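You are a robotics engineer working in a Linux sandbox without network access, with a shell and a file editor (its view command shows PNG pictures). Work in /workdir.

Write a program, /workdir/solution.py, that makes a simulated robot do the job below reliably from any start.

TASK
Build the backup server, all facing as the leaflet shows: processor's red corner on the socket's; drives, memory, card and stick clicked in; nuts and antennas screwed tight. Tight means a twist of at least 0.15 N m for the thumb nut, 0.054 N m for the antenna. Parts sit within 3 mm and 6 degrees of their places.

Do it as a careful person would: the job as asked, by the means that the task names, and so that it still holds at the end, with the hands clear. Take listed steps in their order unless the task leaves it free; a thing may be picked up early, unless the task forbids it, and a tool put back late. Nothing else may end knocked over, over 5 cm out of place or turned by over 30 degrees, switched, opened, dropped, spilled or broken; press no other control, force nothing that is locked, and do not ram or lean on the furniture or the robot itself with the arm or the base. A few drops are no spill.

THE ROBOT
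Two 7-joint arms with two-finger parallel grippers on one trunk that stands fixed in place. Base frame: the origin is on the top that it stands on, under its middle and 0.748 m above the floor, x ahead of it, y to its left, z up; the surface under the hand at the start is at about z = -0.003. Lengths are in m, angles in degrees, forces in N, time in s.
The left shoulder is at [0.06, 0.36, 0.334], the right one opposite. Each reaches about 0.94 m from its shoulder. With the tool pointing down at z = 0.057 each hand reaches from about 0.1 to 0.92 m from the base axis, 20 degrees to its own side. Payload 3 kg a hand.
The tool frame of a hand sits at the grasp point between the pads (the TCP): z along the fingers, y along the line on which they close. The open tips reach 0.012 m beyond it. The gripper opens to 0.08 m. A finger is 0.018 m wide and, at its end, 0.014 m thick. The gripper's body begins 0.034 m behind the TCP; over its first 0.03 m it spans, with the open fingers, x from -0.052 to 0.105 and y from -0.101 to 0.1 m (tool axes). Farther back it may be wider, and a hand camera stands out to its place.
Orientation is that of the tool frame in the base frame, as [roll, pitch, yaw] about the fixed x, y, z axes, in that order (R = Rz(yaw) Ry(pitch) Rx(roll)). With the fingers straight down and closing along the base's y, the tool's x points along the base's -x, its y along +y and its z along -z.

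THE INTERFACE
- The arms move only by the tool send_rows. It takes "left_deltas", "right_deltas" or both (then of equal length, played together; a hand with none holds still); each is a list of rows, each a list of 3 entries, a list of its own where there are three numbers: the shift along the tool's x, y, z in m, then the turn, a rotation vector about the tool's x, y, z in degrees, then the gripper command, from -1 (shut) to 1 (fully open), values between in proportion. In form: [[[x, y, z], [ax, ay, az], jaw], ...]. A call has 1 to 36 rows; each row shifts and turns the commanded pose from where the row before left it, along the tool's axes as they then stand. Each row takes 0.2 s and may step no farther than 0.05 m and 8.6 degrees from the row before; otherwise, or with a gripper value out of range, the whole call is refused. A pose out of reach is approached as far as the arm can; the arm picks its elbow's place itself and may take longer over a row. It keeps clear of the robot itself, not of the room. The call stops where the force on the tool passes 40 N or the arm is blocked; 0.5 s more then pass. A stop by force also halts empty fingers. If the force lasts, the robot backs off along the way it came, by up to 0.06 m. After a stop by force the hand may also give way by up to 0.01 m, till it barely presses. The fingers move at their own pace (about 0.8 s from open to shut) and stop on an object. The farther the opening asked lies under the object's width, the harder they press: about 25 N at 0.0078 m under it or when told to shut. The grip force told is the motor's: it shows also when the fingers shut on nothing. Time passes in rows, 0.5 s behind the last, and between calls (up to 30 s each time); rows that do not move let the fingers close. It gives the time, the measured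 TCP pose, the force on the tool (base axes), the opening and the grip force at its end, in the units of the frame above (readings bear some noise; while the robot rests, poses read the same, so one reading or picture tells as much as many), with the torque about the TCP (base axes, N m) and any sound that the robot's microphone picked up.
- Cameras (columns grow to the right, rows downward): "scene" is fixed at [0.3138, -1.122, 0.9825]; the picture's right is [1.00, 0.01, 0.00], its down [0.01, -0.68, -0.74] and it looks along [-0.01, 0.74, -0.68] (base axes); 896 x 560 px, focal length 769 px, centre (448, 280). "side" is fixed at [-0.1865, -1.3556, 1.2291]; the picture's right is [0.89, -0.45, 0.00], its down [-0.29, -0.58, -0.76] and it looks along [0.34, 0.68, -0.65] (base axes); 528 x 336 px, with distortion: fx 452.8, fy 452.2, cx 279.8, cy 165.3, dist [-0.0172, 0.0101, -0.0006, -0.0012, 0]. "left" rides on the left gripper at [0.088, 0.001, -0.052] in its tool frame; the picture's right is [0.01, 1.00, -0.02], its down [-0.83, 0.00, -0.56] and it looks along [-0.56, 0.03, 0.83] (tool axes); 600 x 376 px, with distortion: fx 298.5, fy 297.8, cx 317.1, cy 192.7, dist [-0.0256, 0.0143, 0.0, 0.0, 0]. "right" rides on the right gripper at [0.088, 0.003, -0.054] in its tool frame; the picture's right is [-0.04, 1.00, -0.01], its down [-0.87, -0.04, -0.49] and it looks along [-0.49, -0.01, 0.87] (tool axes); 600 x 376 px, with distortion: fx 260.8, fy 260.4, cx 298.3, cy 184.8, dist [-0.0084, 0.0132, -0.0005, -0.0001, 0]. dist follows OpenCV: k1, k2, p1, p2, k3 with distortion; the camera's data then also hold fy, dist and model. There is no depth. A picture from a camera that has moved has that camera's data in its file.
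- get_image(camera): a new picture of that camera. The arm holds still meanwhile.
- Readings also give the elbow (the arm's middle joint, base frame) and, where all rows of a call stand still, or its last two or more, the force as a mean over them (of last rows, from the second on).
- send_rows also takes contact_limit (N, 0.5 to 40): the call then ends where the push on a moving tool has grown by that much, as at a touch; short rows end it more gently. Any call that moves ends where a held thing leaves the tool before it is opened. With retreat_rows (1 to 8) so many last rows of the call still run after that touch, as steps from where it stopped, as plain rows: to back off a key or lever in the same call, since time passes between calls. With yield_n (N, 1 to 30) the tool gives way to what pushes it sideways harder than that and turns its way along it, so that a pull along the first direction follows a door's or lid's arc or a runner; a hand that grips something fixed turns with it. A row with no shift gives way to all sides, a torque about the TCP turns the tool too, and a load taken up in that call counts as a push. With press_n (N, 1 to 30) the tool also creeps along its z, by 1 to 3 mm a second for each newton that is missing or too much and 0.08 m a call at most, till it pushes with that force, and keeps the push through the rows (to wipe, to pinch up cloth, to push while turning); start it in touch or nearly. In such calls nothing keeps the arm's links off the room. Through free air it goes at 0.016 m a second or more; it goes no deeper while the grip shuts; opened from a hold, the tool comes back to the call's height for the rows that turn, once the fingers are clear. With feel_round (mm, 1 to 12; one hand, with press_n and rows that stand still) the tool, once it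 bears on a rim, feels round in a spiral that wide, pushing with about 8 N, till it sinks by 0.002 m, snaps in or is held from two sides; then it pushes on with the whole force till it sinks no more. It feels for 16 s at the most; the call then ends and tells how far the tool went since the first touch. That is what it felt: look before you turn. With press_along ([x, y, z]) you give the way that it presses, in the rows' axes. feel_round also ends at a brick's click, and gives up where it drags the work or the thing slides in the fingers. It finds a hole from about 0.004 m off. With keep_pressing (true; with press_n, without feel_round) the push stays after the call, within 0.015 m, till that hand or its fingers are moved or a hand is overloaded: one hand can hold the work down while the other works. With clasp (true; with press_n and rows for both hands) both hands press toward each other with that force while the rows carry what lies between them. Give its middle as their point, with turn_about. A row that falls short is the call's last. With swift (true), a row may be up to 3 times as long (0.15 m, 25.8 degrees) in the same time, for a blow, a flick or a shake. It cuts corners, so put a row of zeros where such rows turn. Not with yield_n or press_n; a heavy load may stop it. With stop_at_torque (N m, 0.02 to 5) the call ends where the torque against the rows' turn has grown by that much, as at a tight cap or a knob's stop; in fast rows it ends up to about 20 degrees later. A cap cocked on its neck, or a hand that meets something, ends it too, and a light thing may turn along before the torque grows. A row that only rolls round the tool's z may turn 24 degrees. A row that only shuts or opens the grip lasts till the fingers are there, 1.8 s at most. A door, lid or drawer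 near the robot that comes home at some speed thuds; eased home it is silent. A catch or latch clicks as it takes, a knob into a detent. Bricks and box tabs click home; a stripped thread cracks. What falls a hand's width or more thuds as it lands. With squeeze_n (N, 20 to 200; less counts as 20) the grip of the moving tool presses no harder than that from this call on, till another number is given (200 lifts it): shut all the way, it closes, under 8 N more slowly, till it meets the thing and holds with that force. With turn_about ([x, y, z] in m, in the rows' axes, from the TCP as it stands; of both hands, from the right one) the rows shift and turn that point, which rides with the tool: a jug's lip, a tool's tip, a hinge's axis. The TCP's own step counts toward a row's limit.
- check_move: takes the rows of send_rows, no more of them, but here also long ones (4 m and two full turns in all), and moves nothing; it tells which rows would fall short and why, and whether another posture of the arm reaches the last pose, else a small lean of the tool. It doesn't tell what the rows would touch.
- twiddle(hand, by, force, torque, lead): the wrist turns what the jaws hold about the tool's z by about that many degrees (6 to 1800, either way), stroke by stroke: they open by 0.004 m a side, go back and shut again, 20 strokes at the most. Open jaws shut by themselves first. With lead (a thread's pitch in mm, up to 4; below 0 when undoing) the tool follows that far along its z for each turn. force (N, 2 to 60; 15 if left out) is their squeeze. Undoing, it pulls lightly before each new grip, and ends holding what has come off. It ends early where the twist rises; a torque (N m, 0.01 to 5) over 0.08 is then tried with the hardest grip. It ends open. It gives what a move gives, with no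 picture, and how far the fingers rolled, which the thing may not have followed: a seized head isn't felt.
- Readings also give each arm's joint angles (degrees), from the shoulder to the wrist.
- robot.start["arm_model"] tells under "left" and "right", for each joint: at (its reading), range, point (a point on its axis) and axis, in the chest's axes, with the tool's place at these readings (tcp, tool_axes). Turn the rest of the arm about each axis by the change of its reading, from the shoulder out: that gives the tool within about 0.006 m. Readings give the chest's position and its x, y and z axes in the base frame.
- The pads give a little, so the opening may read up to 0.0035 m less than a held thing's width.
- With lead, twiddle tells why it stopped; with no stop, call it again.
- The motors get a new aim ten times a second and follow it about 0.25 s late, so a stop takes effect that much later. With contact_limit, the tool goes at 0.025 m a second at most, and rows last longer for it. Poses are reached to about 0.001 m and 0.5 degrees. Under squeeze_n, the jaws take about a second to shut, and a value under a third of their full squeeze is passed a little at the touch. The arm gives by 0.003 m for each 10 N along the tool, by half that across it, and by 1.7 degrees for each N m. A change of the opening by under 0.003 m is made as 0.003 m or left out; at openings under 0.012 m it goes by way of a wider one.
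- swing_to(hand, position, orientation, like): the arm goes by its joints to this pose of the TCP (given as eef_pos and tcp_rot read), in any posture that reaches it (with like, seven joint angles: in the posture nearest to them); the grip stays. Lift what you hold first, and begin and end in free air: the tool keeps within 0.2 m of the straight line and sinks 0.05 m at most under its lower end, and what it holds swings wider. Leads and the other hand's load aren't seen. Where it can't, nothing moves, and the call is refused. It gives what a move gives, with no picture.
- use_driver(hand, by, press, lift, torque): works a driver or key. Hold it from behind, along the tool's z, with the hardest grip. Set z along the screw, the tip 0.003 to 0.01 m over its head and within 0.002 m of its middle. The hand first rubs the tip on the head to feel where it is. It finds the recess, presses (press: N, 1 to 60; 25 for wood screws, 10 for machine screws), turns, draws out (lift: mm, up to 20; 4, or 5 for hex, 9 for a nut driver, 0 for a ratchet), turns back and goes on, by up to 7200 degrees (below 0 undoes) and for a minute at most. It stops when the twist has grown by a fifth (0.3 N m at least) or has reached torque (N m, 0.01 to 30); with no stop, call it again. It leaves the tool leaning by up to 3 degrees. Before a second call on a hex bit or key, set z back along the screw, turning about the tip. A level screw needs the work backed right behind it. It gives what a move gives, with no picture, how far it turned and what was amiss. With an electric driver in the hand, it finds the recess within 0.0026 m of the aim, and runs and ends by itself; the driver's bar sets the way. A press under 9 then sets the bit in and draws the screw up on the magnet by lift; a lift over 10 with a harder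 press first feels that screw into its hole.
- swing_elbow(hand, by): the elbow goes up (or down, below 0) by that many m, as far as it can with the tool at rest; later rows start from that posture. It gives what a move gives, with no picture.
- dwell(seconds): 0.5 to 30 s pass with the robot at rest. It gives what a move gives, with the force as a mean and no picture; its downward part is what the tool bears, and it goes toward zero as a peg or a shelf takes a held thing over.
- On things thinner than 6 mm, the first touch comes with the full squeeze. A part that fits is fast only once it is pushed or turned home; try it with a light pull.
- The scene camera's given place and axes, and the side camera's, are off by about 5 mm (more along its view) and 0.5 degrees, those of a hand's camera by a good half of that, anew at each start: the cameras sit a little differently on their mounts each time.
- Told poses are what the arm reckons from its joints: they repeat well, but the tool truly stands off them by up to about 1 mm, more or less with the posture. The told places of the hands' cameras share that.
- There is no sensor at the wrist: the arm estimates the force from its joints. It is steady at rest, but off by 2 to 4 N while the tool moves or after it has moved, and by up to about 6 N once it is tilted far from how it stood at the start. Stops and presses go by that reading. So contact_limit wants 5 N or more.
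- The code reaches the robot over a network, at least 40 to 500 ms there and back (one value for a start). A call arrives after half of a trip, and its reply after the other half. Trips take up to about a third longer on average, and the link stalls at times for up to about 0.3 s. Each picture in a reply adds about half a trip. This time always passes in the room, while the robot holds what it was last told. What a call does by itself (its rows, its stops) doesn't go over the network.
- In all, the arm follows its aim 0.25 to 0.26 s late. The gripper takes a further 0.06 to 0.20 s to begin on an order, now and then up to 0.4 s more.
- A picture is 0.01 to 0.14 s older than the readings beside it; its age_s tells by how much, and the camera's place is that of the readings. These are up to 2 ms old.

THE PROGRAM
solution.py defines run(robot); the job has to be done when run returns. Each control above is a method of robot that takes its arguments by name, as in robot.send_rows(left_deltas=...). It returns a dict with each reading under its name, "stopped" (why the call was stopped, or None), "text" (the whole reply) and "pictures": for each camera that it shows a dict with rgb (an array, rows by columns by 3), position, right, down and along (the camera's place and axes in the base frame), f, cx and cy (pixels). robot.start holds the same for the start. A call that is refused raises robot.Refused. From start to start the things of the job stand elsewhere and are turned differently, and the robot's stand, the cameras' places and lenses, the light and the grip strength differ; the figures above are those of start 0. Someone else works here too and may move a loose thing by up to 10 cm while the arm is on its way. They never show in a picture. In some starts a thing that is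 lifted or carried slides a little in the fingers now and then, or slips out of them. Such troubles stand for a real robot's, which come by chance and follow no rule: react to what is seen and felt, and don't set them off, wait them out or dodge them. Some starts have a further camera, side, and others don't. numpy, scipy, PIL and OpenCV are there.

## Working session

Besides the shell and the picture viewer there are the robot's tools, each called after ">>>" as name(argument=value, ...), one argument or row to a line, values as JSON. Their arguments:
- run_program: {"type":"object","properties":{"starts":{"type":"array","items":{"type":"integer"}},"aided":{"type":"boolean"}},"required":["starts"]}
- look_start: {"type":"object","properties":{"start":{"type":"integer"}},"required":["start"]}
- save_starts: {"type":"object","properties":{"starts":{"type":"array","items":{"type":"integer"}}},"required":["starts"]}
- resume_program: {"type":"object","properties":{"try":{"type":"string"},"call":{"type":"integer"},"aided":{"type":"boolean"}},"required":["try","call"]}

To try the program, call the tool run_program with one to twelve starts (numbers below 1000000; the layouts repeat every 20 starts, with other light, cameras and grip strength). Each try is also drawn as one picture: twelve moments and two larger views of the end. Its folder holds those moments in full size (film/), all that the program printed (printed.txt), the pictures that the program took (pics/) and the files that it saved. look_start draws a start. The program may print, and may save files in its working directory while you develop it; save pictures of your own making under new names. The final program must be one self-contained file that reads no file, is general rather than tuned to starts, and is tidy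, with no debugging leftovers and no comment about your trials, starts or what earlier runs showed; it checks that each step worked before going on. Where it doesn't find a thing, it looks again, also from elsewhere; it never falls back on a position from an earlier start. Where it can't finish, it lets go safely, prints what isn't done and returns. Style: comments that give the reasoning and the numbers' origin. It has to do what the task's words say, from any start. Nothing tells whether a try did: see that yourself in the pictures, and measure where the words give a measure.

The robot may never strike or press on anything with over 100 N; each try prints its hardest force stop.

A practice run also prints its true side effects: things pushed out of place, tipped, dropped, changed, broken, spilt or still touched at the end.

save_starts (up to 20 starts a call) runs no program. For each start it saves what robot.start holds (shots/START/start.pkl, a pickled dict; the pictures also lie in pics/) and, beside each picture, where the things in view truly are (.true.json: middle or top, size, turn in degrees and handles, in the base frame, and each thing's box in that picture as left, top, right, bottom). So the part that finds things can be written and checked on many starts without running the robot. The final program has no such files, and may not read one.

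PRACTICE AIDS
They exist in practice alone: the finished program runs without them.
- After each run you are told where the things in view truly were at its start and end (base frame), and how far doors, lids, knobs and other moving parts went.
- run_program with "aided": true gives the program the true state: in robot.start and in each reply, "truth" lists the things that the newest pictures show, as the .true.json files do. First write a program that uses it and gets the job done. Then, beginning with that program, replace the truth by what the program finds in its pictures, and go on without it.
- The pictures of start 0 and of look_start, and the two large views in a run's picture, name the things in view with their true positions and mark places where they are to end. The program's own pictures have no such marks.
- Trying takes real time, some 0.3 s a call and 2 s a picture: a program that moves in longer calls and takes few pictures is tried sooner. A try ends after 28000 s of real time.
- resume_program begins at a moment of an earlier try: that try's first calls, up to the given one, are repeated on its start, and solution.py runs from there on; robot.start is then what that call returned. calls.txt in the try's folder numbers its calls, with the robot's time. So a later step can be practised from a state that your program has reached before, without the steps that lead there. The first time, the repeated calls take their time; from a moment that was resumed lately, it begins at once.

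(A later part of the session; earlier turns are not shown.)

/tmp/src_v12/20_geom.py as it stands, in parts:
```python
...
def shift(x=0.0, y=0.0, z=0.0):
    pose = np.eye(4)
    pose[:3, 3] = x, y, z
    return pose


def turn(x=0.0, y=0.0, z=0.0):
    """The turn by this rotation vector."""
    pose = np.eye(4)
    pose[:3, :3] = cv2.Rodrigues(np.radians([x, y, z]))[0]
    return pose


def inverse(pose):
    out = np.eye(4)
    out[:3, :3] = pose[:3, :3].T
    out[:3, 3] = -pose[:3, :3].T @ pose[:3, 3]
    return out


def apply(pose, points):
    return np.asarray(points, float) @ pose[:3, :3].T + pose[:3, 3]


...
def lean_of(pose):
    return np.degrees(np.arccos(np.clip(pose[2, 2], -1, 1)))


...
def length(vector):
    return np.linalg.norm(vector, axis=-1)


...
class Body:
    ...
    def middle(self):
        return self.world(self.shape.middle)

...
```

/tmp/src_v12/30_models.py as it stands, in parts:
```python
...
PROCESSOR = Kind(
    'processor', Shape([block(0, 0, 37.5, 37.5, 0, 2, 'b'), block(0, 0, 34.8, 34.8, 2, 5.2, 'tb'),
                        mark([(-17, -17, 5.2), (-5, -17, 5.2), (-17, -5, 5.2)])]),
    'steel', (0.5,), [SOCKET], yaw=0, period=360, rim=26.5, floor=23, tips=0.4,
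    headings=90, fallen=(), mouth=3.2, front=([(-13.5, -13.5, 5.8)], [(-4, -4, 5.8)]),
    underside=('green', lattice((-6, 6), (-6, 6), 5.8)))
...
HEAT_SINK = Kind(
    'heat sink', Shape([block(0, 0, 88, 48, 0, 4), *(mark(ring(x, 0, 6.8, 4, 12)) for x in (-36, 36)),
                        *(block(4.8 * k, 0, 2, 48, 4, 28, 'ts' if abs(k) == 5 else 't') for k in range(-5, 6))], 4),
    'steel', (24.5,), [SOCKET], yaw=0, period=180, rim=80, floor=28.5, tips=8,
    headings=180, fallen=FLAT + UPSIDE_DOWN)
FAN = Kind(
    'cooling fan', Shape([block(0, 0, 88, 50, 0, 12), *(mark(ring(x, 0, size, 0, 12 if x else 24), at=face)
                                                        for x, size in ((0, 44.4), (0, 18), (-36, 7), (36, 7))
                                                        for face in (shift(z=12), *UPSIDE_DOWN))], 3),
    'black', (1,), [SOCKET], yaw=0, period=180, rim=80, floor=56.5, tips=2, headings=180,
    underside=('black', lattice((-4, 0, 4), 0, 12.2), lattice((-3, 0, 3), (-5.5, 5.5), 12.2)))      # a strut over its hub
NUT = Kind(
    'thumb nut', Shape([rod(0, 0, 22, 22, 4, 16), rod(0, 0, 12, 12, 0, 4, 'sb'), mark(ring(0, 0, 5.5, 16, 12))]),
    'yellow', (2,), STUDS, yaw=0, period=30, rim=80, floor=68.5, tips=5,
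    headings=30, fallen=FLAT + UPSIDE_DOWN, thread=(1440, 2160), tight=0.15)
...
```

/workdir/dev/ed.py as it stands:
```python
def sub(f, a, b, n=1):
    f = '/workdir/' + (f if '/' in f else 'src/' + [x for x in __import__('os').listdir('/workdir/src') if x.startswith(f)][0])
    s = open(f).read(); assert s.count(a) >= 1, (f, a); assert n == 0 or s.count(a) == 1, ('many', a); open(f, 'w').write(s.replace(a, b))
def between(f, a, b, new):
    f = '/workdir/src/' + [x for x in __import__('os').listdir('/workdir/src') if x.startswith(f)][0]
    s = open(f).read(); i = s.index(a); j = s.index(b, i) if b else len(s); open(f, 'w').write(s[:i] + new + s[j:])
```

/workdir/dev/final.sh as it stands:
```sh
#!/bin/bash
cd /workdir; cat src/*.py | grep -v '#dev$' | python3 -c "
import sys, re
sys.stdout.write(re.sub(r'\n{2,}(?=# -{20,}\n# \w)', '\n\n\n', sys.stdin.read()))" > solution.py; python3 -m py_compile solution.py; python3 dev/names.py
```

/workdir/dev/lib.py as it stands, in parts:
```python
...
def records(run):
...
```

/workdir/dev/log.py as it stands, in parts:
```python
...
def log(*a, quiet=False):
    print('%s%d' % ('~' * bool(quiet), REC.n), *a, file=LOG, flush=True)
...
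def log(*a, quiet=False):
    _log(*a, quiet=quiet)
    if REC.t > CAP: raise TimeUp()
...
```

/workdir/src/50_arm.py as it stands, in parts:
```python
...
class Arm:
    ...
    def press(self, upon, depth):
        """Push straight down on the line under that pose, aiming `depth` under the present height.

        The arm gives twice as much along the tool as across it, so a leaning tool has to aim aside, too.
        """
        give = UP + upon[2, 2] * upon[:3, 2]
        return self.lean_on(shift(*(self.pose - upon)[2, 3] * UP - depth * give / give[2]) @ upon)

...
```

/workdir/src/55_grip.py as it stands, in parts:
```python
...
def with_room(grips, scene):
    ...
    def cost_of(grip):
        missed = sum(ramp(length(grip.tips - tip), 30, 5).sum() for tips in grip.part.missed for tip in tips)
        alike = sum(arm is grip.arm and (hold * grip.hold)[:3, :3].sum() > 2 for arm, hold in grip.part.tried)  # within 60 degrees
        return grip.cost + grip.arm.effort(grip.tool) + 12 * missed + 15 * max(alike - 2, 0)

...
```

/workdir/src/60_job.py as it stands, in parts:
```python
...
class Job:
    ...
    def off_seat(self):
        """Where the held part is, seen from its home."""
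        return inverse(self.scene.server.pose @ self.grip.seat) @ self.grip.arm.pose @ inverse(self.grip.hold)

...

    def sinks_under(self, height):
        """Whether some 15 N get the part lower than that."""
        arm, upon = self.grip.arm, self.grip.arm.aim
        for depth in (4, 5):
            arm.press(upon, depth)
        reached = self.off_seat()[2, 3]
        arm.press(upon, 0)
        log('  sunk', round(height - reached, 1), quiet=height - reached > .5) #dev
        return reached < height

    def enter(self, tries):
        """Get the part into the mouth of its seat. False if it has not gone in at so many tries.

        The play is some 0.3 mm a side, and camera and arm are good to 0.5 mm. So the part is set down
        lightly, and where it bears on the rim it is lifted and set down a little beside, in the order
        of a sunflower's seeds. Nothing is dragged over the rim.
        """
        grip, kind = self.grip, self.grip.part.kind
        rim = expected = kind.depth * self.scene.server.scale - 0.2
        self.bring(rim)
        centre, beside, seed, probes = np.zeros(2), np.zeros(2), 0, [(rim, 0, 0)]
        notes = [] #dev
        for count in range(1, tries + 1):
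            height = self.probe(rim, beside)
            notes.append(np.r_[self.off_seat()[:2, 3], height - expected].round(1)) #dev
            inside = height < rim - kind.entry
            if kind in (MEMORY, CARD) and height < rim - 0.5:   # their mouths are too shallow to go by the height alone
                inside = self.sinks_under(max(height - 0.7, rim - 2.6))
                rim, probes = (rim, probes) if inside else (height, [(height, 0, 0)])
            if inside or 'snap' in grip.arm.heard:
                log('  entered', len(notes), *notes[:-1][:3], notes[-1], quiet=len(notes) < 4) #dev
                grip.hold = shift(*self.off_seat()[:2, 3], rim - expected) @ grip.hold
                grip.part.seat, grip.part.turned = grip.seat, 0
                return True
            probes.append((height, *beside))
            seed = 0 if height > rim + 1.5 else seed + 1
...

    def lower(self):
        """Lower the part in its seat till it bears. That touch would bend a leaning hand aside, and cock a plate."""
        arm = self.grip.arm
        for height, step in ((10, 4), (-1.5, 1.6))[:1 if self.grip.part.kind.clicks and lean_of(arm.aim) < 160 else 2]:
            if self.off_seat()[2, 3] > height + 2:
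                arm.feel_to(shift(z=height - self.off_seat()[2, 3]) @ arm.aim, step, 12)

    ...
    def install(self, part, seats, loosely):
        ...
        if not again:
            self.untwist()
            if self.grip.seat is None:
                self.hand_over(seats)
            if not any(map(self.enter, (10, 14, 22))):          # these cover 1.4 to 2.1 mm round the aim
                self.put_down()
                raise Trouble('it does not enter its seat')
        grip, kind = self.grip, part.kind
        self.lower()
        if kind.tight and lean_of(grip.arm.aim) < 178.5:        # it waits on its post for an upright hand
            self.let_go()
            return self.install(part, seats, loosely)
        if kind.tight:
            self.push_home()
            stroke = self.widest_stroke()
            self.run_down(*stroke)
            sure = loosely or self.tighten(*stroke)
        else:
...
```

```bash
cd /workdir && python3 - <<'E'
exec(open('dev/ed.py').read())
between('60', "    def sinks_under(self, height):", "    def enter(self, tries):", '''    def sinks_in(self, height, rim):
        """Whether some 15 N get a plate on from that height: its catch yields by 0.5 to 2 mm, the rim by less."""
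        arm, upon = self.grip.arm, self.grip.arm.aim
        for depth in (4, 5):
            arm.press(upon, depth)
        reached = self.off_seat()[2, 3]
        arm.press(upon, 0)
        log('  sunk', round(height - rim, 1), round(height - reached, 1), quiet=height - reached > .9) #dev
        return reached < np.clip(height - 0.45, rim - 2, rim - 1.2)

''')
sub('60', "self.sinks_under(max(height - 0.7, rim - 2.6))", "self.sinks_in(height, rim)")
between('60', "    def lower(self):", "            if self.off_seat()[2, 3] > height + 2:", '''    def lower(self, loosely):
        """Lower the part in its seat till it bears.

        It stays over a catch that is not to take yet, or if the hand leans: the touch would bend it aside.
        """
        arm, clicks = self.grip.arm, self.grip.part.kind.clicks
        end = 4 if clicks and loosely else 10 if clicks and lean_of(arm.aim) < 160 else -1.5
        for height, step in ((10, 4), (end, 1.6)):
''')
sub('60', "        self.lower()\n", "        self.lower(loosely)\n")
sub('55', """        alike = sum(arm is grip.arm and (hold * grip.hold)[:3, :3].sum() > 2 for arm, hold in grip.part.tried)  # within 60 degrees
""", """        alike = sum((hold * grip.hold)[:3, :3].sum() > 2        # under 60 degrees apart
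                    for arm, hold in grip.part.tried if arm is grip.arm)
""")
E
sed -n '/def enter/,/def lower/p' src/60_job.py | grep -v '#dev' | tail -26; bash dev/final.sh; rm -rf /tmp/src_v13; cp -r src /tmp/src_v13
```

```text
        of a sunflower's seeds. Nothing is dragged over the rim.
        """
        grip, kind = self.grip, self.grip.part.kind
        rim = expected = kind.depth * self.scene.server.scale - 0.2
        self.bring(rim)
        centre, beside, seed, probes = np.zeros(2), np.zeros(2), 0, [(rim, 0, 0)]
        for count in range(1, tries + 1):
            height = self.probe(rim, beside)
            inside = height < rim - kind.entry
            if kind in (MEMORY, CARD) and height < rim - 0.5:   # their mouths are too shallow to go by the height alone
                inside = self.sinks_in(height, rim)
                rim, probes = (rim, probes) if inside else (height, [(height, 0, 0)])
            if inside or 'snap' in grip.arm.heard:
                grip.hold = shift(*self.off_seat()[:2, 3], rim - expected) @ grip.hold
                grip.part.seat, grip.part.turned = grip.seat, 0
                return True
            probes.append((height, *beside))
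            seed = 0 if height > rim + 1.5 else seed + 1
            rim = max(probes[-3:])[0]       # the part may have slid down in the fingers, and it creeps up at each touch
            lowest, *place = min(probes[1:][-3:])
            if kind.entry < rim - lowest < kind.mouth + 1.5:    # as the rim has turned out, that one was in
                centre, seed, probes = np.array(place), 0, probes[-1:]
            beside = centre + 0.45 * np.sqrt(seed) * np.array([np.cos(2.4 * count), np.sin(2.4 * count)])
        return False

    def lower(self, loosely):
unused []
attrs {'sum'}
unused methods []
```

>>> run_program(
  starts=[230,231,232,233,234,235,236,237,238,239],
)

```text
start 230: the program ran to its end; ended at 1946 s after 952 calls; force stops 0; side effects: none; picture: runs/045_start230/film.png
truly, at the start (base frame, m): backup server middle [0.291, -0.074, 0.041], turned -31.0 degrees; coin cell middle [0.276, 0.212, 0.017], turned 174.0 degrees; processor middle [0.33, 0.177, 0.019], turned 161.0 degrees; heat sink middle [0.407, 0.311, 0.021], turned -94.0 degrees; cooling fan middle [0.501, 0.305, 0.013], turned -94.0 degrees; hard drive middle [0.213, -0.31, 0.059], turned 0.0 degrees; hard drive middle [0.285, -0.302, 0.059], turned -4.0 degrees; hard drive middle [0.316, -0.302, 0.059], turned -4.0 degrees; hard drive middle [0.389, -0.309, 0.059], turned -4.0 degrees; memory module middle [0.285, 0.324, 0.023], turned 79.0 degrees; memory module middle [0.333, 0.31, 0.023], turned 82.0 degrees; network card middle [0.228, -0.429, 0.032], turned 176.0 degrees; boot stick middle [0.277, -0.445, 0.034], turned -100.0 degrees; thumb nut middle [0.411, 0.149, 0.015], turned 119.0 degrees; antenna middle [0.445, -0.336, 0.059], turned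 -77.0 degrees; thumb nut middle [0.511, 0.155, 0.015], turned 83.0 degrees
truly, at the end (base frame, m): backup server middle [0.291, -0.073, 0.041], turned -32.0 degrees; processor middle [0.198, -0.06, 0.025], turned -32.0 degrees; heat sink middle [0.197, -0.06, 0.043], turned -31.0 degrees; cooling fan middle [0.196, -0.06, 0.063], turned -32.0 degrees; hard drive middle [0.319, -0.095, 0.073], turned -32.0 degrees; hard drive middle [0.344, -0.11, 0.073], turned -32.0 degrees; hard drive middle [0.369, -0.125, 0.073], turned -32.0 degrees; hard drive middle [0.394, -0.141, 0.073], turned -32.0 degrees; memory module middle [0.247, 0.021, 0.038], turned -32.0 degrees; memory module middle [0.23, -0.006, 0.038], turned -31.0 degrees; network card middle [0.303, -0.031, 0.045], turned -31.0 degrees; boot stick middle [0.322, -0.173, 0.048], turned -32.0 degrees; thumb nut middle [0.23, -0.079, 0.079], turned -48.0 degrees; antenna middle [0.36, -0.032, 0.082], turned 87.0 degrees; thumb nut middle [0.166, -0.04, 0.077], turned 105.0 degrees; antenna middle [0.431, -0.076, 0.082], turned 12.0 degrees
hard drive: it has slid too far
hard drive: it has slid too far
The server is built.

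start 231: the program ran to its end; ended at 1851 s after 1043 calls; force stops 3, the hardest at 45 N; side effects: none; picture: runs/045_start231/film.png
truly, at the start (base frame, m): backup server middle [0.279, -0.097, 0.033], turned -26.0 degrees; processor middle [0.221, 0.136, 0.014], turned -163.0 degrees; heat sink middle [0.262, 0.269, 0.016], turned -80.0 degrees; cooling fan middle [0.345, 0.283, 0.008], turned -80.0 degrees; hard drive middle [0.203, -0.362, 0.049], turned 3.0 degrees; hard drive middle [0.244, -0.362, 0.049], turned 7.0 degrees; hard drive middle [0.317, -0.35, 0.049], turned 6.0 degrees; hard drive middle [0.384, -0.341, 0.049], turned 10.0 degrees; memory module middle [0.119, 0.245, 0.018], turned 88.0 degrees; memory module middle [0.198, 0.261, 0.018], turned 103.0 degrees; network card middle [0.24, -0.476, 0.025], turned -174.0 degrees; boot stick middle [0.314, -0.457, 0.027], turned -84.0 degrees; thumb nut middle [0.28, 0.148, 0.01], turned -75.0 degrees; antenna middle [0.418, -0.359, 0.049], turned 155.0 degrees; thumb nut middle [0.291, 0.109, 0.01], turned 148.0 degrees; antenna middle [0.443, -0.431, 0.049], turned -174.0 degrees
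truly, at the end (base frame, m): backup server middle [0.279, -0.094, 0.033], turned -26.0 degrees; coin cell middle [0.248, -0.131, 0.024], turned -26.0 degrees; heat sink middle [0.195, -0.091, 0.035], turned -26.0 degrees; cooling fan middle [0.193, -0.091, 0.053], turned 153.0 degrees; hard drive middle [0.306, -0.112, 0.062], turned -26.0 degrees; hard drive middle [0.329, -0.123, 0.062], turned -26.0 degrees; hard drive middle [0.353, -0.135, 0.062], turned -26.0 degrees; hard drive middle [0.376, -0.146, 0.062], turned -27.0 degrees; memory module middle [0.231, -0.015, 0.03], turned 154.0 degrees; memory module middle [0.219, -0.04, 0.03], turned 153.0 degrees; network card middle [0.286, -0.056, 0.037], turned -27.0 degrees; boot stick middle [0.315, -0.181, 0.04], turned -26.0 degrees; thumb nut middle [0.225, -0.105, 0.067], turned 15.0 degrees; antenna middle [0.337, -0.052, 0.07], turned -43.0 degrees; thumb nut middle [0.164, -0.075, 0.066], turned -78.0 degrees; antenna middle [0.404, -0.085, 0.07], turned -11.0 degrees
heat sink: stopped in row 8 (right hand): the held thing left the tool; the commanded pose is now the measured one
The server is built.

start 232: the program ran to its end; ended at 1682 s after 844 calls; force stops 0; side effects: none; picture: runs/045_start232/film.png
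truly, at the start (base frame, m): backup server middle [0.325, 0.099, 0.041], turned 18.0 degrees; coin cell middle [0.248, 0.42, 0.018], turned -9.0 degrees; processor middle [0.313, 0.35, 0.02], turned 179.0 degrees; heat sink middle [0.404, 0.478, 0.022], turned -98.0 degrees; cooling fan middle [0.496, 0.465, 0.014], turned -98.0 degrees; hard drive middle [0.215, -0.127, 0.06], turned -6.0 degrees; hard drive middle [0.266, -0.133, 0.06], turned -6.0 degrees; hard drive middle [0.317, -0.138, 0.06], turned -6.0 degrees; hard drive middle [0.344, -0.149, 0.06], turned 0.0 degrees; memory module middle [0.252, 0.505, 0.024], turned 77.0 degrees; memory module middle [0.31, 0.5, 0.024], turned 93.0 degrees; network card middle [0.203, -0.255, 0.033], turned 174.0 degrees; boot stick middle [0.259, -0.27, 0.035], turned -88.0 degrees; thumb nut middle [0.379, 0.304, 0.016], turned 99.0 degrees; antenna middle [0.426, -0.171, 0.06], turned 165.0 degrees; thumb nut middle [0.485, 0.3, 0.016], turned -20.0 degrees
truly, at the end (base frame, m): backup server middle [0.324, 0.099, 0.041], turned 18.0 degrees; coin cell middle [0.329, 0.045, 0.032], turned -162.0 degrees; processor middle [0.254, 0.037, 0.026], turned 18.0 degrees; heat sink middle [0.254, 0.037, 0.043], turned -162.0 degrees; cooling fan middle [0.254, 0.036, 0.064], turned -162.0 degrees; hard drive middle [0.359, 0.106, 0.073], turned 18.0 degrees; hard drive middle [0.386, 0.115, 0.073], turned 18.0 degrees; hard drive middle [0.414, 0.124, 0.073], turned 18.0 degrees; hard drive middle [0.441, 0.133, 0.073], turned 18.0 degrees; memory module middle [0.225, 0.126, 0.038], turned 18.0 degrees; memory module middle [0.235, 0.096, 0.038], turned 18.0 degrees; network card middle [0.301, 0.135, 0.046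], turned 19.0 degrees; boot stick middle [0.42, 0.059, 0.048], turned -162.0 degrees; thumb nut middle [0.289, 0.049, 0.078], turned 14.0 degrees; antenna middle [0.337, 0.178, 0.082], turned -13.0 degrees; thumb nut middle [0.219, 0.026, 0.078], turned 174.0 degrees
The server is built.

start 233: the program ran to its end; ended at 1827 s after 968 calls; force stops 0; side effects: none; picture: runs/045_start233/film.png
truly, at the start (base frame, m): backup server middle [0.317, -0.136, 0.04], turned -148.0 degrees; coin cell middle [0.207, 0.142, 0.017], turned -2.0 degrees; processor middle [0.294, 0.099, 0.019], turned -168.0 degrees; heat sink middle [0.332, 0.247, 0.021], turned -80.0 degrees; cooling fan middle [0.422, 0.264, 0.013], turned -80.0 degrees; hard drive middle [0.288, -0.379, 0.058], turned 7.0 degrees; hard drive middle [0.339, -0.374, 0.058], turned 7.0 degrees; hard drive middle [0.389, -0.368, 0.058], turned 7.0 degrees; hard drive middle [0.457, -0.358, 0.058], turned 7.0 degrees; memory module middle [0.208, 0.231, 0.023], turned 100.0 degrees; memory module middle [0.232, 0.239, 0.023], turned 90.0 degrees; network card middle [0.306, -0.506, 0.031], turned -173.0 degrees; boot stick middle [0.364, -0.519, 0.033], turned -70.0 degrees; thumb nut middle [0.422, 0.093, 0.015], turned 9.0 degrees; antenna middle [0.518, -0.363, 0.058], turned -173.0 degrees; thumb nut middle [0.463, 0.15, 0.015], turned -8.0 degrees
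truly, at the end (base frame, m): backup server middle [0.316, -0.134, 0.04], turned -147.0 degrees; coin cell middle [0.299, -0.084, 0.03], turned 33.0 degrees; processor middle [0.367, -0.057, 0.025], turned -147.0 degrees; heat sink middle [0.367, -0.057, 0.042], turned -147.0 degrees; cooling fan middle [0.368, -0.056, 0.062], turned -148.0 degrees; hard drive middle [0.285, -0.149, 0.071], turned -147.0 degrees; hard drive middle [0.26, -0.165, 0.071], turned -147.0 degrees; hard drive middle [0.236, -0.18, 0.071], turned -147.0 degrees; hard drive middle [0.212, -0.196, 0.071], turned -147.0 degrees; memory module middle [0.417, -0.135, 0.037], turned 33.0 degrees; memory module middle [0.401, -0.109, 0.037], turned 33.0 degrees; network card middle [0.347, -0.163, 0.044], turned -148.0 degrees; boot stick middle [0.214, -0.119, 0.047], turned 32.0 degrees; thumb nut middle [0.337, -0.077, 0.077], turned -114.0 degrees; antenna middle [0.323, -0.213, 0.08], turned 29.0 degrees; thumb nut middle [0.399, -0.037, 0.076], turned -38.0 degrees
hard drive: the hand fell short
hard drive: the hand fell short
The server is built.

start 234: the program ran to its end; ended at 1836 s after 934 calls; force stops 0; side effects: none; picture: runs/045_start234/film.png
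truly, at the start (base frame, m): backup server middle [0.233, -0.118, 0.038], turned 94.0 degrees; processor middle [0.252, 0.123, 0.018], turned 6.0 degrees; heat sink middle [0.29, 0.268, 0.021], turned -79.0 degrees; cooling fan middle [0.375, 0.284, 0.013], turned -79.0 degrees; hard drive middle [0.258, -0.37, 0.055], turned 9.0 degrees; hard drive middle [0.288, -0.362, 0.055], turned 6.0 degrees; hard drive middle [0.335, -0.357, 0.055], turned 6.0 degrees; hard drive middle [0.363, -0.353, 0.055], turned 15.0 degrees; memory module middle [0.193, 0.237, 0.023], turned 105.0 degrees; memory module middle [0.214, 0.258, 0.023], turned 101.0 degrees; network card middle [0.256, -0.486, 0.03], turned -174.0 degrees; boot stick middle [0.329, -0.481, 0.032], turned 97.0 degrees; thumb nut middle [0.421, 0.1, 0.007], turned 47.0 degrees; antenna middle [0.449, -0.331, 0.055], turned 140.0 degrees; thumb nut middle [0.434, 0.169, 0.015], turned 56.0 degrees; antenna middle [0.465, -0.439, 0.055], turned -174.0 degrees
truly, at the end (base frame, m): backup server middle [0.233, -0.118, 0.038], turned 95.0 degrees; coin cell middle [0.282, -0.125, 0.029], turned -85.0 degrees; processor middle [0.274, -0.194, 0.024], turned 95.0 degrees; heat sink middle [0.275, -0.194, 0.04], turned -85.0 degrees; cooling fan middle [0.275, -0.195, 0.059], turned -85.0 degrees; hard drive middle [0.227, -0.005, 0.068], turned 94.0 degrees; hard drive middle [0.234, -0.085, 0.068], turned 95.0 degrees; hard drive middle [0.232, -0.059, 0.068], turned 95.0 degrees; hard drive middle [0.229, -0.032, 0.068], turned 95.0 degrees; memory module middle [0.188, -0.202, 0.035], turned 95.0 degrees; memory module middle [0.217, -0.2, 0.035], turned 95.0 degrees; network card middle [0.196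, -0.132, 0.043], turned 95.0 degrees; boot stick middle [0.29, -0.04, 0.045], turned 95.0 degrees; thumb nut middle [0.271, -0.16, 0.073], turned 3.0 degrees; antenna middle [0.165, -0.089, 0.076], turned -85.0 degrees; thumb nut middle [0.277, -0.229, 0.072], turned 89.0 degrees
The server is built.

start 235: the program ran to its end; ended at 1852 s after 957 calls; force stops 0; side effects: none; picture: runs/045_start235/film.png
truly, at the start (base frame, m): backup server middle [0.303, 0.013, 0.033], turned 173.0 degrees; processor middle [0.348, 0.173, 0.013], turned 0.0 degrees; heat sink middle [0.416, 0.299, 0.015], turned -93.0 degrees; cooling fan middle [0.504, 0.295, 0.008], turned -93.0 degrees; hard drive middle [0.236, -0.318, 0.051], turned -4.0 degrees; hard drive middle [0.277, -0.32, 0.051], turned 12.0 degrees; hard drive middle [0.349, -0.317, 0.051], turned -3.0 degrees; hard drive middle [0.412, -0.322, 0.051], turned -2.0 degrees; memory module middle [0.29, 0.31, 0.017], turned 88.0 degrees; memory module middle [0.323, 0.295, 0.017], turned 103.0 degrees; network card middle [0.262, -0.427, 0.025], turned 163.0 degrees; boot stick middle [0.339, -0.432, 0.027], turned 81.0 degrees; thumb nut middle [0.393, 0.148, 0.01], turned -178.0 degrees; antenna middle [0.453, -0.31, 0.051], turned -45.0 degrees; thumb nut middle [0.466, 0.168, 0.01], turned 172.0 degrees; antenna middle [0.466, -0.421, 0.051], turned 177.0 degrees
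truly, at the end (base frame, m): backup server middle [0.303, 0.014, 0.033], turned 173.0 degrees; processor middle [0.387, 0.039, 0.019], turned 173.0 degrees; heat sink middle [0.387, 0.039, 0.035], turned -7.0 degrees; cooling fan middle [0.389, 0.04, 0.055], turned -7.0 degrees; hard drive middle [0.271, 0.021, 0.063], turned 173.0 degrees; hard drive middle [0.243, 0.025, 0.063], turned 173.0 degrees; hard drive middle [0.216, 0.028, 0.063], turned 173.0 degrees; hard drive middle [0.189, 0.031, 0.063], turned 173.0 degrees; memory module middle [0.377, -0.048, 0.03], turned -7.0 degrees; memory module middle [0.381, -0.019, 0.03], turned -7.0 degrees; network card middle [0.309, -0.027, 0.038], turned 174.0 degrees; boot stick middle [0.237, 0.086, 0.04], turned -7.0 degrees; thumb nut middle [0.353, 0.043, 0.069], turned 151.0 degrees; antenna middle [0.26, -0.048, 0.072], turned -125.0 degrees; thumb nut middle [0.422, 0.035, 0.068], turned -71.0 degrees; antenna middle [0.183, -0.039, 0.072], turned 155.0 degrees
thumb nut: it was moved
The server is built.

start 236: the program ran to its end; ended at 1701 s after 944 calls; force stops 0; side effects: none; picture: runs/045_start236/film.png
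truly, at the start (base frame, m): backup server middle [0.268, -0.037, 0.03], turned -11.0 degrees; coin cell middle [0.286, 0.222, 0.009], turned -173.0 degrees; processor middle [0.325, 0.184, 0.01], turned -5.0 degrees; heat sink middle [0.398, 0.308, 0.012], turned -95.0 degrees; cooling fan middle [0.483, 0.301, 0.005], turned -95.0 degrees; hard drive middle [0.224, -0.301, 0.047], turned -5.0 degrees; hard drive middle [0.272, -0.304, 0.047], turned -5.0 degrees; hard drive middle [0.301, -0.299, 0.047], turned -7.0 degrees; hard drive middle [0.352, -0.293, 0.047], turned -2.0 degrees; memory module middle [0.258, 0.333, 0.014], turned 72.0 degrees; memory module middle [0.343, 0.312, 0.014], turned 82.0 degrees; network card middle [0.218, -0.42, 0.022], turned 175.0 degrees; boot stick middle [0.305, -0.421, 0.024], turned 90.0 degrees; thumb nut middle [0.39, 0.147, 0.007], turned -104.0 degrees; antenna middle [0.415, -0.329, 0.047], turned -77.0 degrees; thumb nut middle [0.501, 0.172, 0.007], turned 66.0 degrees
truly, at the end (base frame, m): backup server middle [0.268, -0.036, 0.03], turned -12.0 degrees; coin cell middle [0.247, -0.081, 0.021], turned 168.0 degrees; processor middle [0.184, -0.053, 0.016], turned -12.0 degrees; heat sink middle [0.184, -0.054, 0.032], turned 168.0 degrees; cooling fan middle [0.182, -0.054, 0.051], turned 167.0 degrees; hard drive middle [0.299, -0.047, 0.059], turned -12.0 degrees; hard drive middle [0.325, -0.053, 0.059], turned -12.0 degrees; hard drive middle [0.351, -0.058, 0.059], turned -12.0 degrees; hard drive middle [0.378, -0.064, 0.059], turned -13.0 degrees; memory module middle [0.201, 0.031, 0.027], turned -12.0 degrees; memory module middle [0.195, 0.003, 0.027], turned -12.0 degrees; network card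 middle [0.266, 0.004, 0.035], turned -13.0 degrees; boot stick middle [0.326, -0.113, 0.037], turned 168.0 degrees; thumb nut middle [0.217, -0.06, 0.065], turned 66.0 degrees; antenna middle [0.316, 0.02, 0.068], turned 144.0 degrees; thumb nut middle [0.149, -0.046, 0.063], turned -158.0 degrees
The server is built.

start 237: the program ran to its end; ended at 2020 s after 928 calls; force stops 0; side effects: none; picture: runs/045_start237/film.png
truly, at the start (base frame, m): backup server middle [0.344, -0.134, 0.036], turned 8.0 degrees; processor middle [0.308, 0.124, 0.016], turned 6.0 degrees; heat sink middle [0.356, 0.254, 0.018], turned -86.0 degrees; cooling fan middle [0.442, 0.259, 0.011], turned -86.0 degrees; hard drive middle [0.274, -0.373, 0.053], turned 4.0 degrees; hard drive middle [0.321, -0.37, 0.053], turned 4.0 degrees; hard drive middle [0.369, -0.367, 0.053], turned 4.0 degrees; hard drive middle [0.396, -0.365, 0.053], turned 14.0 degrees; memory module middle [0.244, 0.246, 0.02], turned 100.0 degrees; memory module middle [0.28, 0.253, 0.02], turned 94.0 degrees; network card middle [0.284, -0.492, 0.028], turned -176.0 degrees; boot stick middle [0.368, -0.476, 0.03], turned 84.0 degrees; thumb nut middle [0.366, 0.069, 0.005], turned 130.0 degrees; antenna middle [0.479, -0.386, 0.053], turned -74.0 degrees; thumb nut middle [0.486, 0.124, 0.013], turned -42.0 degrees; antenna middle [0.494, -0.454, 0.053], turned -176.0 degrees
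truly, at the end (base frame, m): backup server middle [0.343, -0.133, 0.036], turned 8.0 degrees; processor middle [0.27, -0.178, 0.022], turned 8.0 degrees; heat sink middle [0.269, -0.178, 0.038], turned -172.0 degrees; cooling fan middle [0.269, -0.179, 0.057], turned -172.0 degrees; hard drive middle [0.376, -0.132, 0.065], turned 8.0 degrees; hard drive middle [0.402, -0.129, 0.065], turned 8.0 degrees; hard drive middle [0.429, -0.125, 0.065], turned 8.0 degrees; hard drive middle [0.455, -0.122, 0.065], turned 8.0 degrees; memory module middle [0.258, -0.093, 0.033], turned 8.0 degrees; memory module middle [0.261, -0.121, 0.033], turned 8.0 degrees; network card middle [0.328, -0.097, 0.04], turned 8.0 degrees; boot stick middle [0.423, -0.186, 0.042], turned 8.0 degrees; thumb nut middle [0.303, -0.173, 0.071], turned -57.0 degrees; antenna middle [0.368, -0.064, 0.074], turned -172.0 degrees; thumb nut middle [0.235, -0.182, 0.07], turned -145.0 degrees; antenna middle [0.444, -0.054, 0.074], turned 86.0 degrees
memory module: stopped in row 7 (right hand): the held thing left the tool; the commanded pose is now the measured one
antenna: stopped in row 27 (right hand): the held thing left the tool; the commanded pose is now the measured one
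The server is built.

start 238: the program ran to its end; ended at 2220 s after 1080 calls; force stops 1, the hardest at 63 N; side effects: none; picture: runs/045_start238/film.png
truly, at the start (base frame, m): backup server middle [0.333, -0.064, 0.031], turned -178.0 degrees; processor middle [0.323, 0.163, 0.011], turned -161.0 degrees; heat sink middle [0.381, 0.297, 0.013], turned -90.0 degrees; cooling fan middle [0.469, 0.298, 0.005], turned -90.0 degrees; hard drive middle [0.243, -0.333, 0.048], turned 1.0 degrees; hard drive middle [0.308, -0.323, 0.048], turned 1.0 degrees; hard drive middle [0.357, -0.323, 0.048], turned 0.0 degrees; hard drive middle [0.383, -0.335, 0.048], turned -5.0 degrees; memory module middle [0.241, 0.277, 0.015], turned 96.0 degrees; memory module middle [0.294, 0.31, 0.015], turned 93.0 degrees; network card middle [0.263, -0.445, 0.023], turned -180.0 degrees; boot stick middle [0.344, -0.444, 0.025], turned 113.0 degrees; thumb nut middle [0.461, 0.156, 0.007], turned 138.0 degrees; antenna middle [0.476, -0.308, 0.048], turned -85.0 degrees; thumb nut middle [0.402, 0.11, 0.0], turned 59.0 degrees; antenna middle [0.479, -0.419, 0.048], turned -180.0 degrees
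truly, at the end (base frame, m): backup server middle [0.334, -0.063, 0.031], turned -177.0 degrees; processor middle [0.413, -0.024, 0.017], turned -177.0 degrees; heat sink middle [0.413, -0.024, 0.033], turned -177.0 degrees; cooling fan middle [0.413, -0.024, 0.053], turned -178.0 degrees; hard drive middle [0.3, -0.061, 0.061], turned -177.0 degrees; hard drive middle [0.273, -0.062, 0.061], turned -177.0 degrees; hard drive middle [0.246, -0.063, 0.061], turned -177.0 degrees; hard drive middle [0.219, -0.064, 0.061], turned -177.0 degrees; memory module middle [0.417, -0.111, 0.028], turned 3.0 degrees; memory module middle [0.415, -0.082, 0.028], turned 2.0 degrees; network card middle [0.346, -0.101, 0.036], turned -177.0 degrees; boot stick middle [0.257, -0.002, 0.038], turned 3.0 degrees; thumb nut middle [0.448, -0.023, 0.066], turned -122.0 degrees; antenna middle [0.302, -0.131, 0.07], turned 160.0 degrees; thumb nut middle [0.378, -0.026, 0.066], turned -159.0 degrees; antenna middle [0.224, -0.134, 0.07], turned 97.0 degrees
heat sink: stopped in row 28 (left hand): the held thing left the tool; the commanded pose is now the measured one
antenna: the arm has no room for the strokes
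hard drive: stopped in row 21 (right hand): the held thing left the tool; the commanded pose is now the measured one
hard drive: it is not seen in the fingers
hard drive: stopped in row 28 (right hand): the held thing left the tool; the commanded pose is now the measured one
The server is built.

start 239: the program ran to its end; ended at 2099 s after 1121 calls; force stops 0; side effects: none; picture: runs/045_start239/film.png
truly, at the start (base frame, m): backup server middle [0.312, -0.113, 0.035], turned -68.0 degrees; processor middle [0.324, 0.142, 0.015], turned 5.0 degrees; heat sink middle [0.386, 0.275, 0.017], turned -88.0 degrees; cooling fan middle [0.474, 0.279, 0.009], turned -88.0 degrees; hard drive middle [0.265, -0.356, 0.052], turned -5.0 degrees; hard drive middle [0.333, -0.347, 0.052], turned 2.0 degrees; hard drive middle [0.382, -0.345, 0.052], turned 2.0 degrees; hard drive middle [0.431, -0.343, 0.052], turned 2.0 degrees; memory module middle [0.246, 0.267, 0.019], turned 99.0 degrees; memory module middle [0.292, 0.26, 0.019], turned 93.0 degrees; network card middle [0.292, -0.471, 0.027], turned -178.0 degrees; boot stick middle [0.363, -0.45, 0.029], turned -97.0 degrees; thumb nut middle [0.544, 0.149, 0.005], turned -96.0 degrees; antenna middle [0.519, -0.329, 0.052], turned -63.0 degrees; thumb nut middle [0.498, 0.118, 0.011], turned 179.0 degrees; antenna middle [0.508, -0.438, 0.052], turned -178.0 degrees
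truly, at the end (base frame, m): backup server middle [0.312, -0.112, 0.035], turned -68.0 degrees; coin cell middle [0.262, -0.119, 0.026], turned -68.0 degrees; processor middle [0.25, -0.049, 0.021], turned -68.0 degrees; heat sink middle [0.25, -0.05, 0.037], turned -68.0 degrees; cooling fan middle [0.249, -0.049, 0.057], turned -68.0 degrees; hard drive middle [0.321, -0.144, 0.065], turned -68.0 degrees; hard drive middle [0.331, -0.17, 0.065], turned -68.0 degrees; hard drive middle [0.341, -0.195, 0.065], turned -68.0 degrees; hard drive middle [0.351, -0.22, 0.065], turned -69.0 degrees; memory module middle [0.331, -0.017, 0.032], turned -68.0 degrees; memory module middle [0.304, -0.028, 0.032], turned -68.0 degrees; network card middle [0.345, -0.088, 0.04], turned -68.0 degrees; boot stick middle [0.279, -0.204, 0.041], turned 112.0 degrees; thumb nut middle [0.237, -0.016, 0.07], turned -92.0 degrees; antenna middle [0.415, -0.193, 0.074], turned 96.0 degrees; thumb nut middle [0.262, -0.082, 0.071], turned -115.0 degrees
thumb nut: it was moved
thumb nut: no hand gets it to its seat
antenna: the fingers did not close on it
antenna: no hand gets it to its seat
The server is built.
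```

```bash
cd /workdir; ls runs/045_start230 runs/045_start230/film; cat dev/lib.py | head -50; cat runs/045_start230/pics/$(ls runs/045_start230/pics | grep json | sort -n | tail -1)
```

```text
runs/045_start230:
calls.txt
film
film.png
pics
printed.txt
solution.py

runs/045_start230/film:
00_0s.png
01_51s.png
02_97s.png
03_185s.png
04_291s.png
05_448s.png
06_688s.png
07_849s.png
08_1081s.png
09_1348s.png
10_1658s.png
11_1946s.png
import glob, pickle, sys, time, os
os.environ['OPENBLAS_NUM_THREADS']='1'
for f in sorted(glob.glob('/workdir/src/*.py')): exec(compile(open(f).read(), f, 'exec'))
cv2.setNumThreads(1)
np.set_printoptions(precision=2, suppress=True, linewidth=200)
def records(run):
    f = open(run + '/rec.pk', 'rb'); out = []
    while True:
        try: out.append(pickle.load(f))
        except Exception: break
    files = [p for p in sorted(glob.glob(run + '/pics/*.png'), key=lambda p: int(p.split('/')[-1].split('_')[0])) if not p.split('/')[-1].startswith('000')]; k = 0
    for name, kw, rep in out:
        if isinstance(rep, dict):
            for c, p in rep['pictures'].items():
                if name == 'start': p['file'] = run + '/pics/000_%s.png' % c
                elif k < len(files): p['file'] = files[k]; assert c in files[k], (c, files[k]); k += 1
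    return out
def load(run, cal=False, only=None):
    mounts = {'left': Mount(), 'right': Mount()}; views = []; truth = {}
    if cal:
        P, S, M = pickle.load(open(run + '/cal.pk', 'rb'))[:3]; load.server = Body(SERVER, P, S)
        for h in M: mounts[h].error = M[h]
    for n, (name, kw, rep) in enumerate(r for r in records(run) if isinstance(r[2], dict)):
        if not isinstance(rep, dict): continue
        if 'left_eef_pos' in rep: st = rep
        for t in rep.get('truth') or []:
            if 'centre' in t and not any(k[0] == t['name'] and length(np.subtract(k[1], t['centre'])) < .004 for k in truth): truth[t['name'], tuple(t['centre'])] = t
        for h, p in rep['pictures'].items():
            if h in mounts and 'file' in p and (only is None or n in only or len(mounts[h].readings) < 12):
                T = shift(*np.array(st[h + '_eef_pos']) * 1000); T[:3, :3] = Rotation.from_euler('xyz', st[h + '_tcp_rot'], degrees=True).as_matrix()
                v = View({**p, 'rgb': cv2.imread(p['file'])[:, :, ::-1]}, mounts[h], T, st[h + '_gripper_width'] * 1000); v.hand = h; v.file = p['file']; v.truth = rep.get('truth'); v.state = st; v.n = n; views.append(v)
    return [v for v in views if only is None or v.n in only], mounts, list(truth.values())
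def survey_run(s): return [r for r in glob.glob('/workdir/runs/00[789]_start%d' % s)][0]
def draw(view, bodies, sc=2, crop=None, others=(), gamma=0.6):
    im = cv2.resize((255 * (view.rgb[:, :, ::-1] / 255) ** gamma).astype(np.uint8), None, fx=sc, fy=sc, interpolation=cv2.INTER_CUBIC)
    for b in bodies:
        for u in view.pixels(b.world(b.shape.points[view.outline(b, [o for o in list(bodies) + list(others) if o is not b])])):
            cv2.circle(im, tuple(np.round(((u + 0.5) * sc - 0.5) * 16).astype(int).tolist()), 10, (255, 0, 255), -1, cv2.LINE_AA, 4)
    if crop: im = cv2.getRectSubPix(im, crop, tuple(np.clip(np.round(view.pixels(bodies[0].middle) * sc), 0, np.array(im.shape[1::-1]) - 1)))
    return np.ascontiguousarray(im[::-1, ::-1])
def sheet(name, ims, cols):
    ims = list(ims)
    while len(ims) % cols: ims.append(np.zeros_like(ims[0]))
    cv2.imwrite('/workdir/v/%s.png' % name, np.vstack([np.hstack(ims[i:i + cols]) for i in range(0, len(ims), cols)]))
def pmap(f, xs):
    import multiprocessing as mp
    with mp.Pool(2) as p: return p.map(f, xs, 1)
def true_parts(T, S):
    out = []
    for t in T:
{"position": [0.338, -0.2153, 0.2308], "right": [-0.7971, 0.6033, -0.0268], "down": [0.4889, 0.6707, 0.5577], "along": [0.3544, 0.4315, -0.8296], "f": 330.5, "cx": 284.3, "cy": 191.8, "fy": 330.1, "dist": [-0.0329, -0.0073, 0.0009, -0.0005, 0], "model": "radial", "age_s": 0.048}
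```

```bash
cd /workdir && cat > /tmp/stack.py <<'E'
exec(open('/workdir/dev/lib.py').read())
for run in sorted(glob.glob('/workdir/runs/04[01]_*')):
    seen = {}
    for name, kw, r in records(run):
        T = isinstance(r, dict) and r.get('truth') or []
        srv = [t for t in T if t['name'] == 'backup server']
        if not srv: continue
        S = srv[0]['size'][0] / .28; B = shift(srv[0]['centre'][0] * 1e3, srv[0]['centre'][1] * 1e3, srv[0]['foot_top_z'][0] * 1e3) @ turn(z=srv[0]['yaw'])
        for k in (PROCESSOR, HEAT_SINK, FAN, NUT):
            for i, place in enumerate(k.places):
                for t in T:
                    if t['name'] == k.name:
                        off = apply(inverse(B), np.array(t['centre']) * 1e3) - np.r_[place, k.floor + k.shape.middle[2]] * S
                        if length(off) < 13: seen[k.name[:4] + str(i)] = off, t
    print(run[-3:], ' '.join('%s%s' % (k, v[0].round(1)) for k, v in seen.items()))
print(srv, seen['thum0'][1])
E
python3 /tmp/stack.py | sed 's/  */ /g'
```

```text
181 proc0[-0.3 -0.5 0.7] heat0[ 0.7 -0.5 0.3] cool0[ 0.7 -0.5 -0.3] thum1[ 0.7 -0.1 0.3] thum0[-0.3 -0.8 0.3]
182 proc0[-0.2 -0.2 0.5] heat0[ 0.8 -1.2 0.3] cool0[-0.2 -0.2 0.2] thum1[-0.6 -0.8 0.8] thum0[-0.7 -0.5 -0.2]
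184 proc0[0.2 0.6 0.2] heat0[-0.3 1.5 -0.5] cool0[-1.5 -0.4 -1. ] thum1[-0.1 1.2 -0. ] thum0[ 0. 0.8 -1. ]
185 proc0[-0.5 -0.8 0.1] heat0[-0.5 -0.8 0.4] cool0[-0.5 -0.8 -0.3] thum1[ 0.1 -0.2 -0.3] thum0[-0. -1.2 -0.3]
187 proc0[-0.6 -0.6 0.3] heat0[0.3 0.6 0.7] cool0[0.3 0.6 0.8] thum1[0.2 0.5 0.2] thum0[ 0.5 -0.3 0.2]
189 proc0[ 1.2 -0.9 -0.5] heat0[ 1.2 -0.9 -1. ] cool0[ 0.2 -0.7 -0.7] thum1[-0.2 -0.4 -0.2] thum0[ 0.6 -1.1 -1.2]
190 proc0[ 0.7 -0.1 0.3] heat0[ 0.7 -0.1 0.7] cool0[ 0.7 -0.1 0.8] thum1[-0.5 -0.4 1.2] thum0[-0.4 0.1 1.2]
192 proc0[-0.1 -0.2 -0.4] heat0[ 0.2 0.8 -0.9] cool0[ 0.2 0.8 -0.5] thum1[-0.2 0.4 0. ] thum0[-0.5 0.5 0. ]
196 proc0[-0.2 0.2 0.5] heat0[ 0. -0.8 0.3] cool0[ 1. -0.6 0.2] thum1[ 0.3 -0.6 0.8] thum0[-0.2 -1. 0.8]
199 proc0[ 0.5 1. -0.1] heat0[ 1.1 -0.3 -0.6] cool0[-0.2 -0.9 -1.2] thum1[0.7 0.7 0.1] thum0[-0.1 0.4 -1.9]
202 proc0[-0.2 -0.2 0.5] heat0[-0.2 -1.2 0.3] cool0[-1.2 -1.1 0.2] thum1[-0.6 -0.8 0.8] thum0[-0.7 -0.5 -0.2]
203 proc0[-0.2 0.6 0.3] heat0[ 0.2 -0.3 0. ] cool0[-1.1 0.1 -0.3] thum1[-0.9 -0.1 0.2] thum0[-0.4 0.7 -0.8]
206 proc0[-0.5 0. -0.2] heat0[-0.9 -1.3 0.4] cool0[-0.1 -0.9 -0.1] thum1[-0.3 -0.1 -0.4] thum0[-0.3 -0.7 -0.4]
208 proc0[ 0.8 -0.5 0.3] heat0[-0.2 -0.5 -0.3] cool0[-1.1 -1.5 -0.2] thum1[ 0.3 -0.2 0.2] thum0[-0.6 -0.8 -0.8]
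210 proc0[0.3 0.1 0.3] heat0[-0. -1.2 0.7] cool0[ 0.8 -0.7 0.8] thum1[-0.4 -0.4 0.2] thum0[-0.2 -1.2 0.2]
211 proc0[ 0.6 -0.6 0.1] heat0[ 0.6 -0.6 0.4] cool0[-0.3 -1. -0.3] thum1[ 0.1 -0. 0.7] thum0[-0.3 -0.7 -0.3]
213 proc0[ 0.4 -0.1 0.9] heat0[-0.1 -1. 0.6] cool0[-1.5 -1.3 0.2] thum1[-0. -0.4 0.9] thum0[-0.6 -0.1 -0.1]
215 proc0[-0.4 -0.1 0. ] heat0[-0.4 -0.1 -0.4] cool0[0.6 0. 0.1] thum1[ 0.7 0.3 -0.6] thum0[ 0.5 -0.2 -0.6]
216 proc0[0.6 1.3 0.5] heat0[-0.2 0.2 0.3] cool0[0.8 0.4 0.2] thum1[0.1 0.4 0.8] thum0[ 0.3 1.1 -0.2]
218 proc0[-0.3 0.2 0.1] heat0[-0.3 0.2 -0.3] cool0[-1.4 -0.8 -0.7] thum1[-0.2 0.3 -0.3] thum0[-0.4 -0. -1.3]
[{'name': 'backup server', 'centre': [0.333, -0.062, 0.031], 'size': [0.272, 0.169, 0.079], 'yaw': -177.0, 'tilt': 0, 'foot_top_z': [-0.008, 0.07]}] {'name': 'thumb nut', 'centre': [0.447, -0.021, 0.065], 'size': [0.021, 0.021, 0.016], 'yaw': 18.0, 'tilt': 0, 'foot_top_z': [0.057, 0.073]}
```

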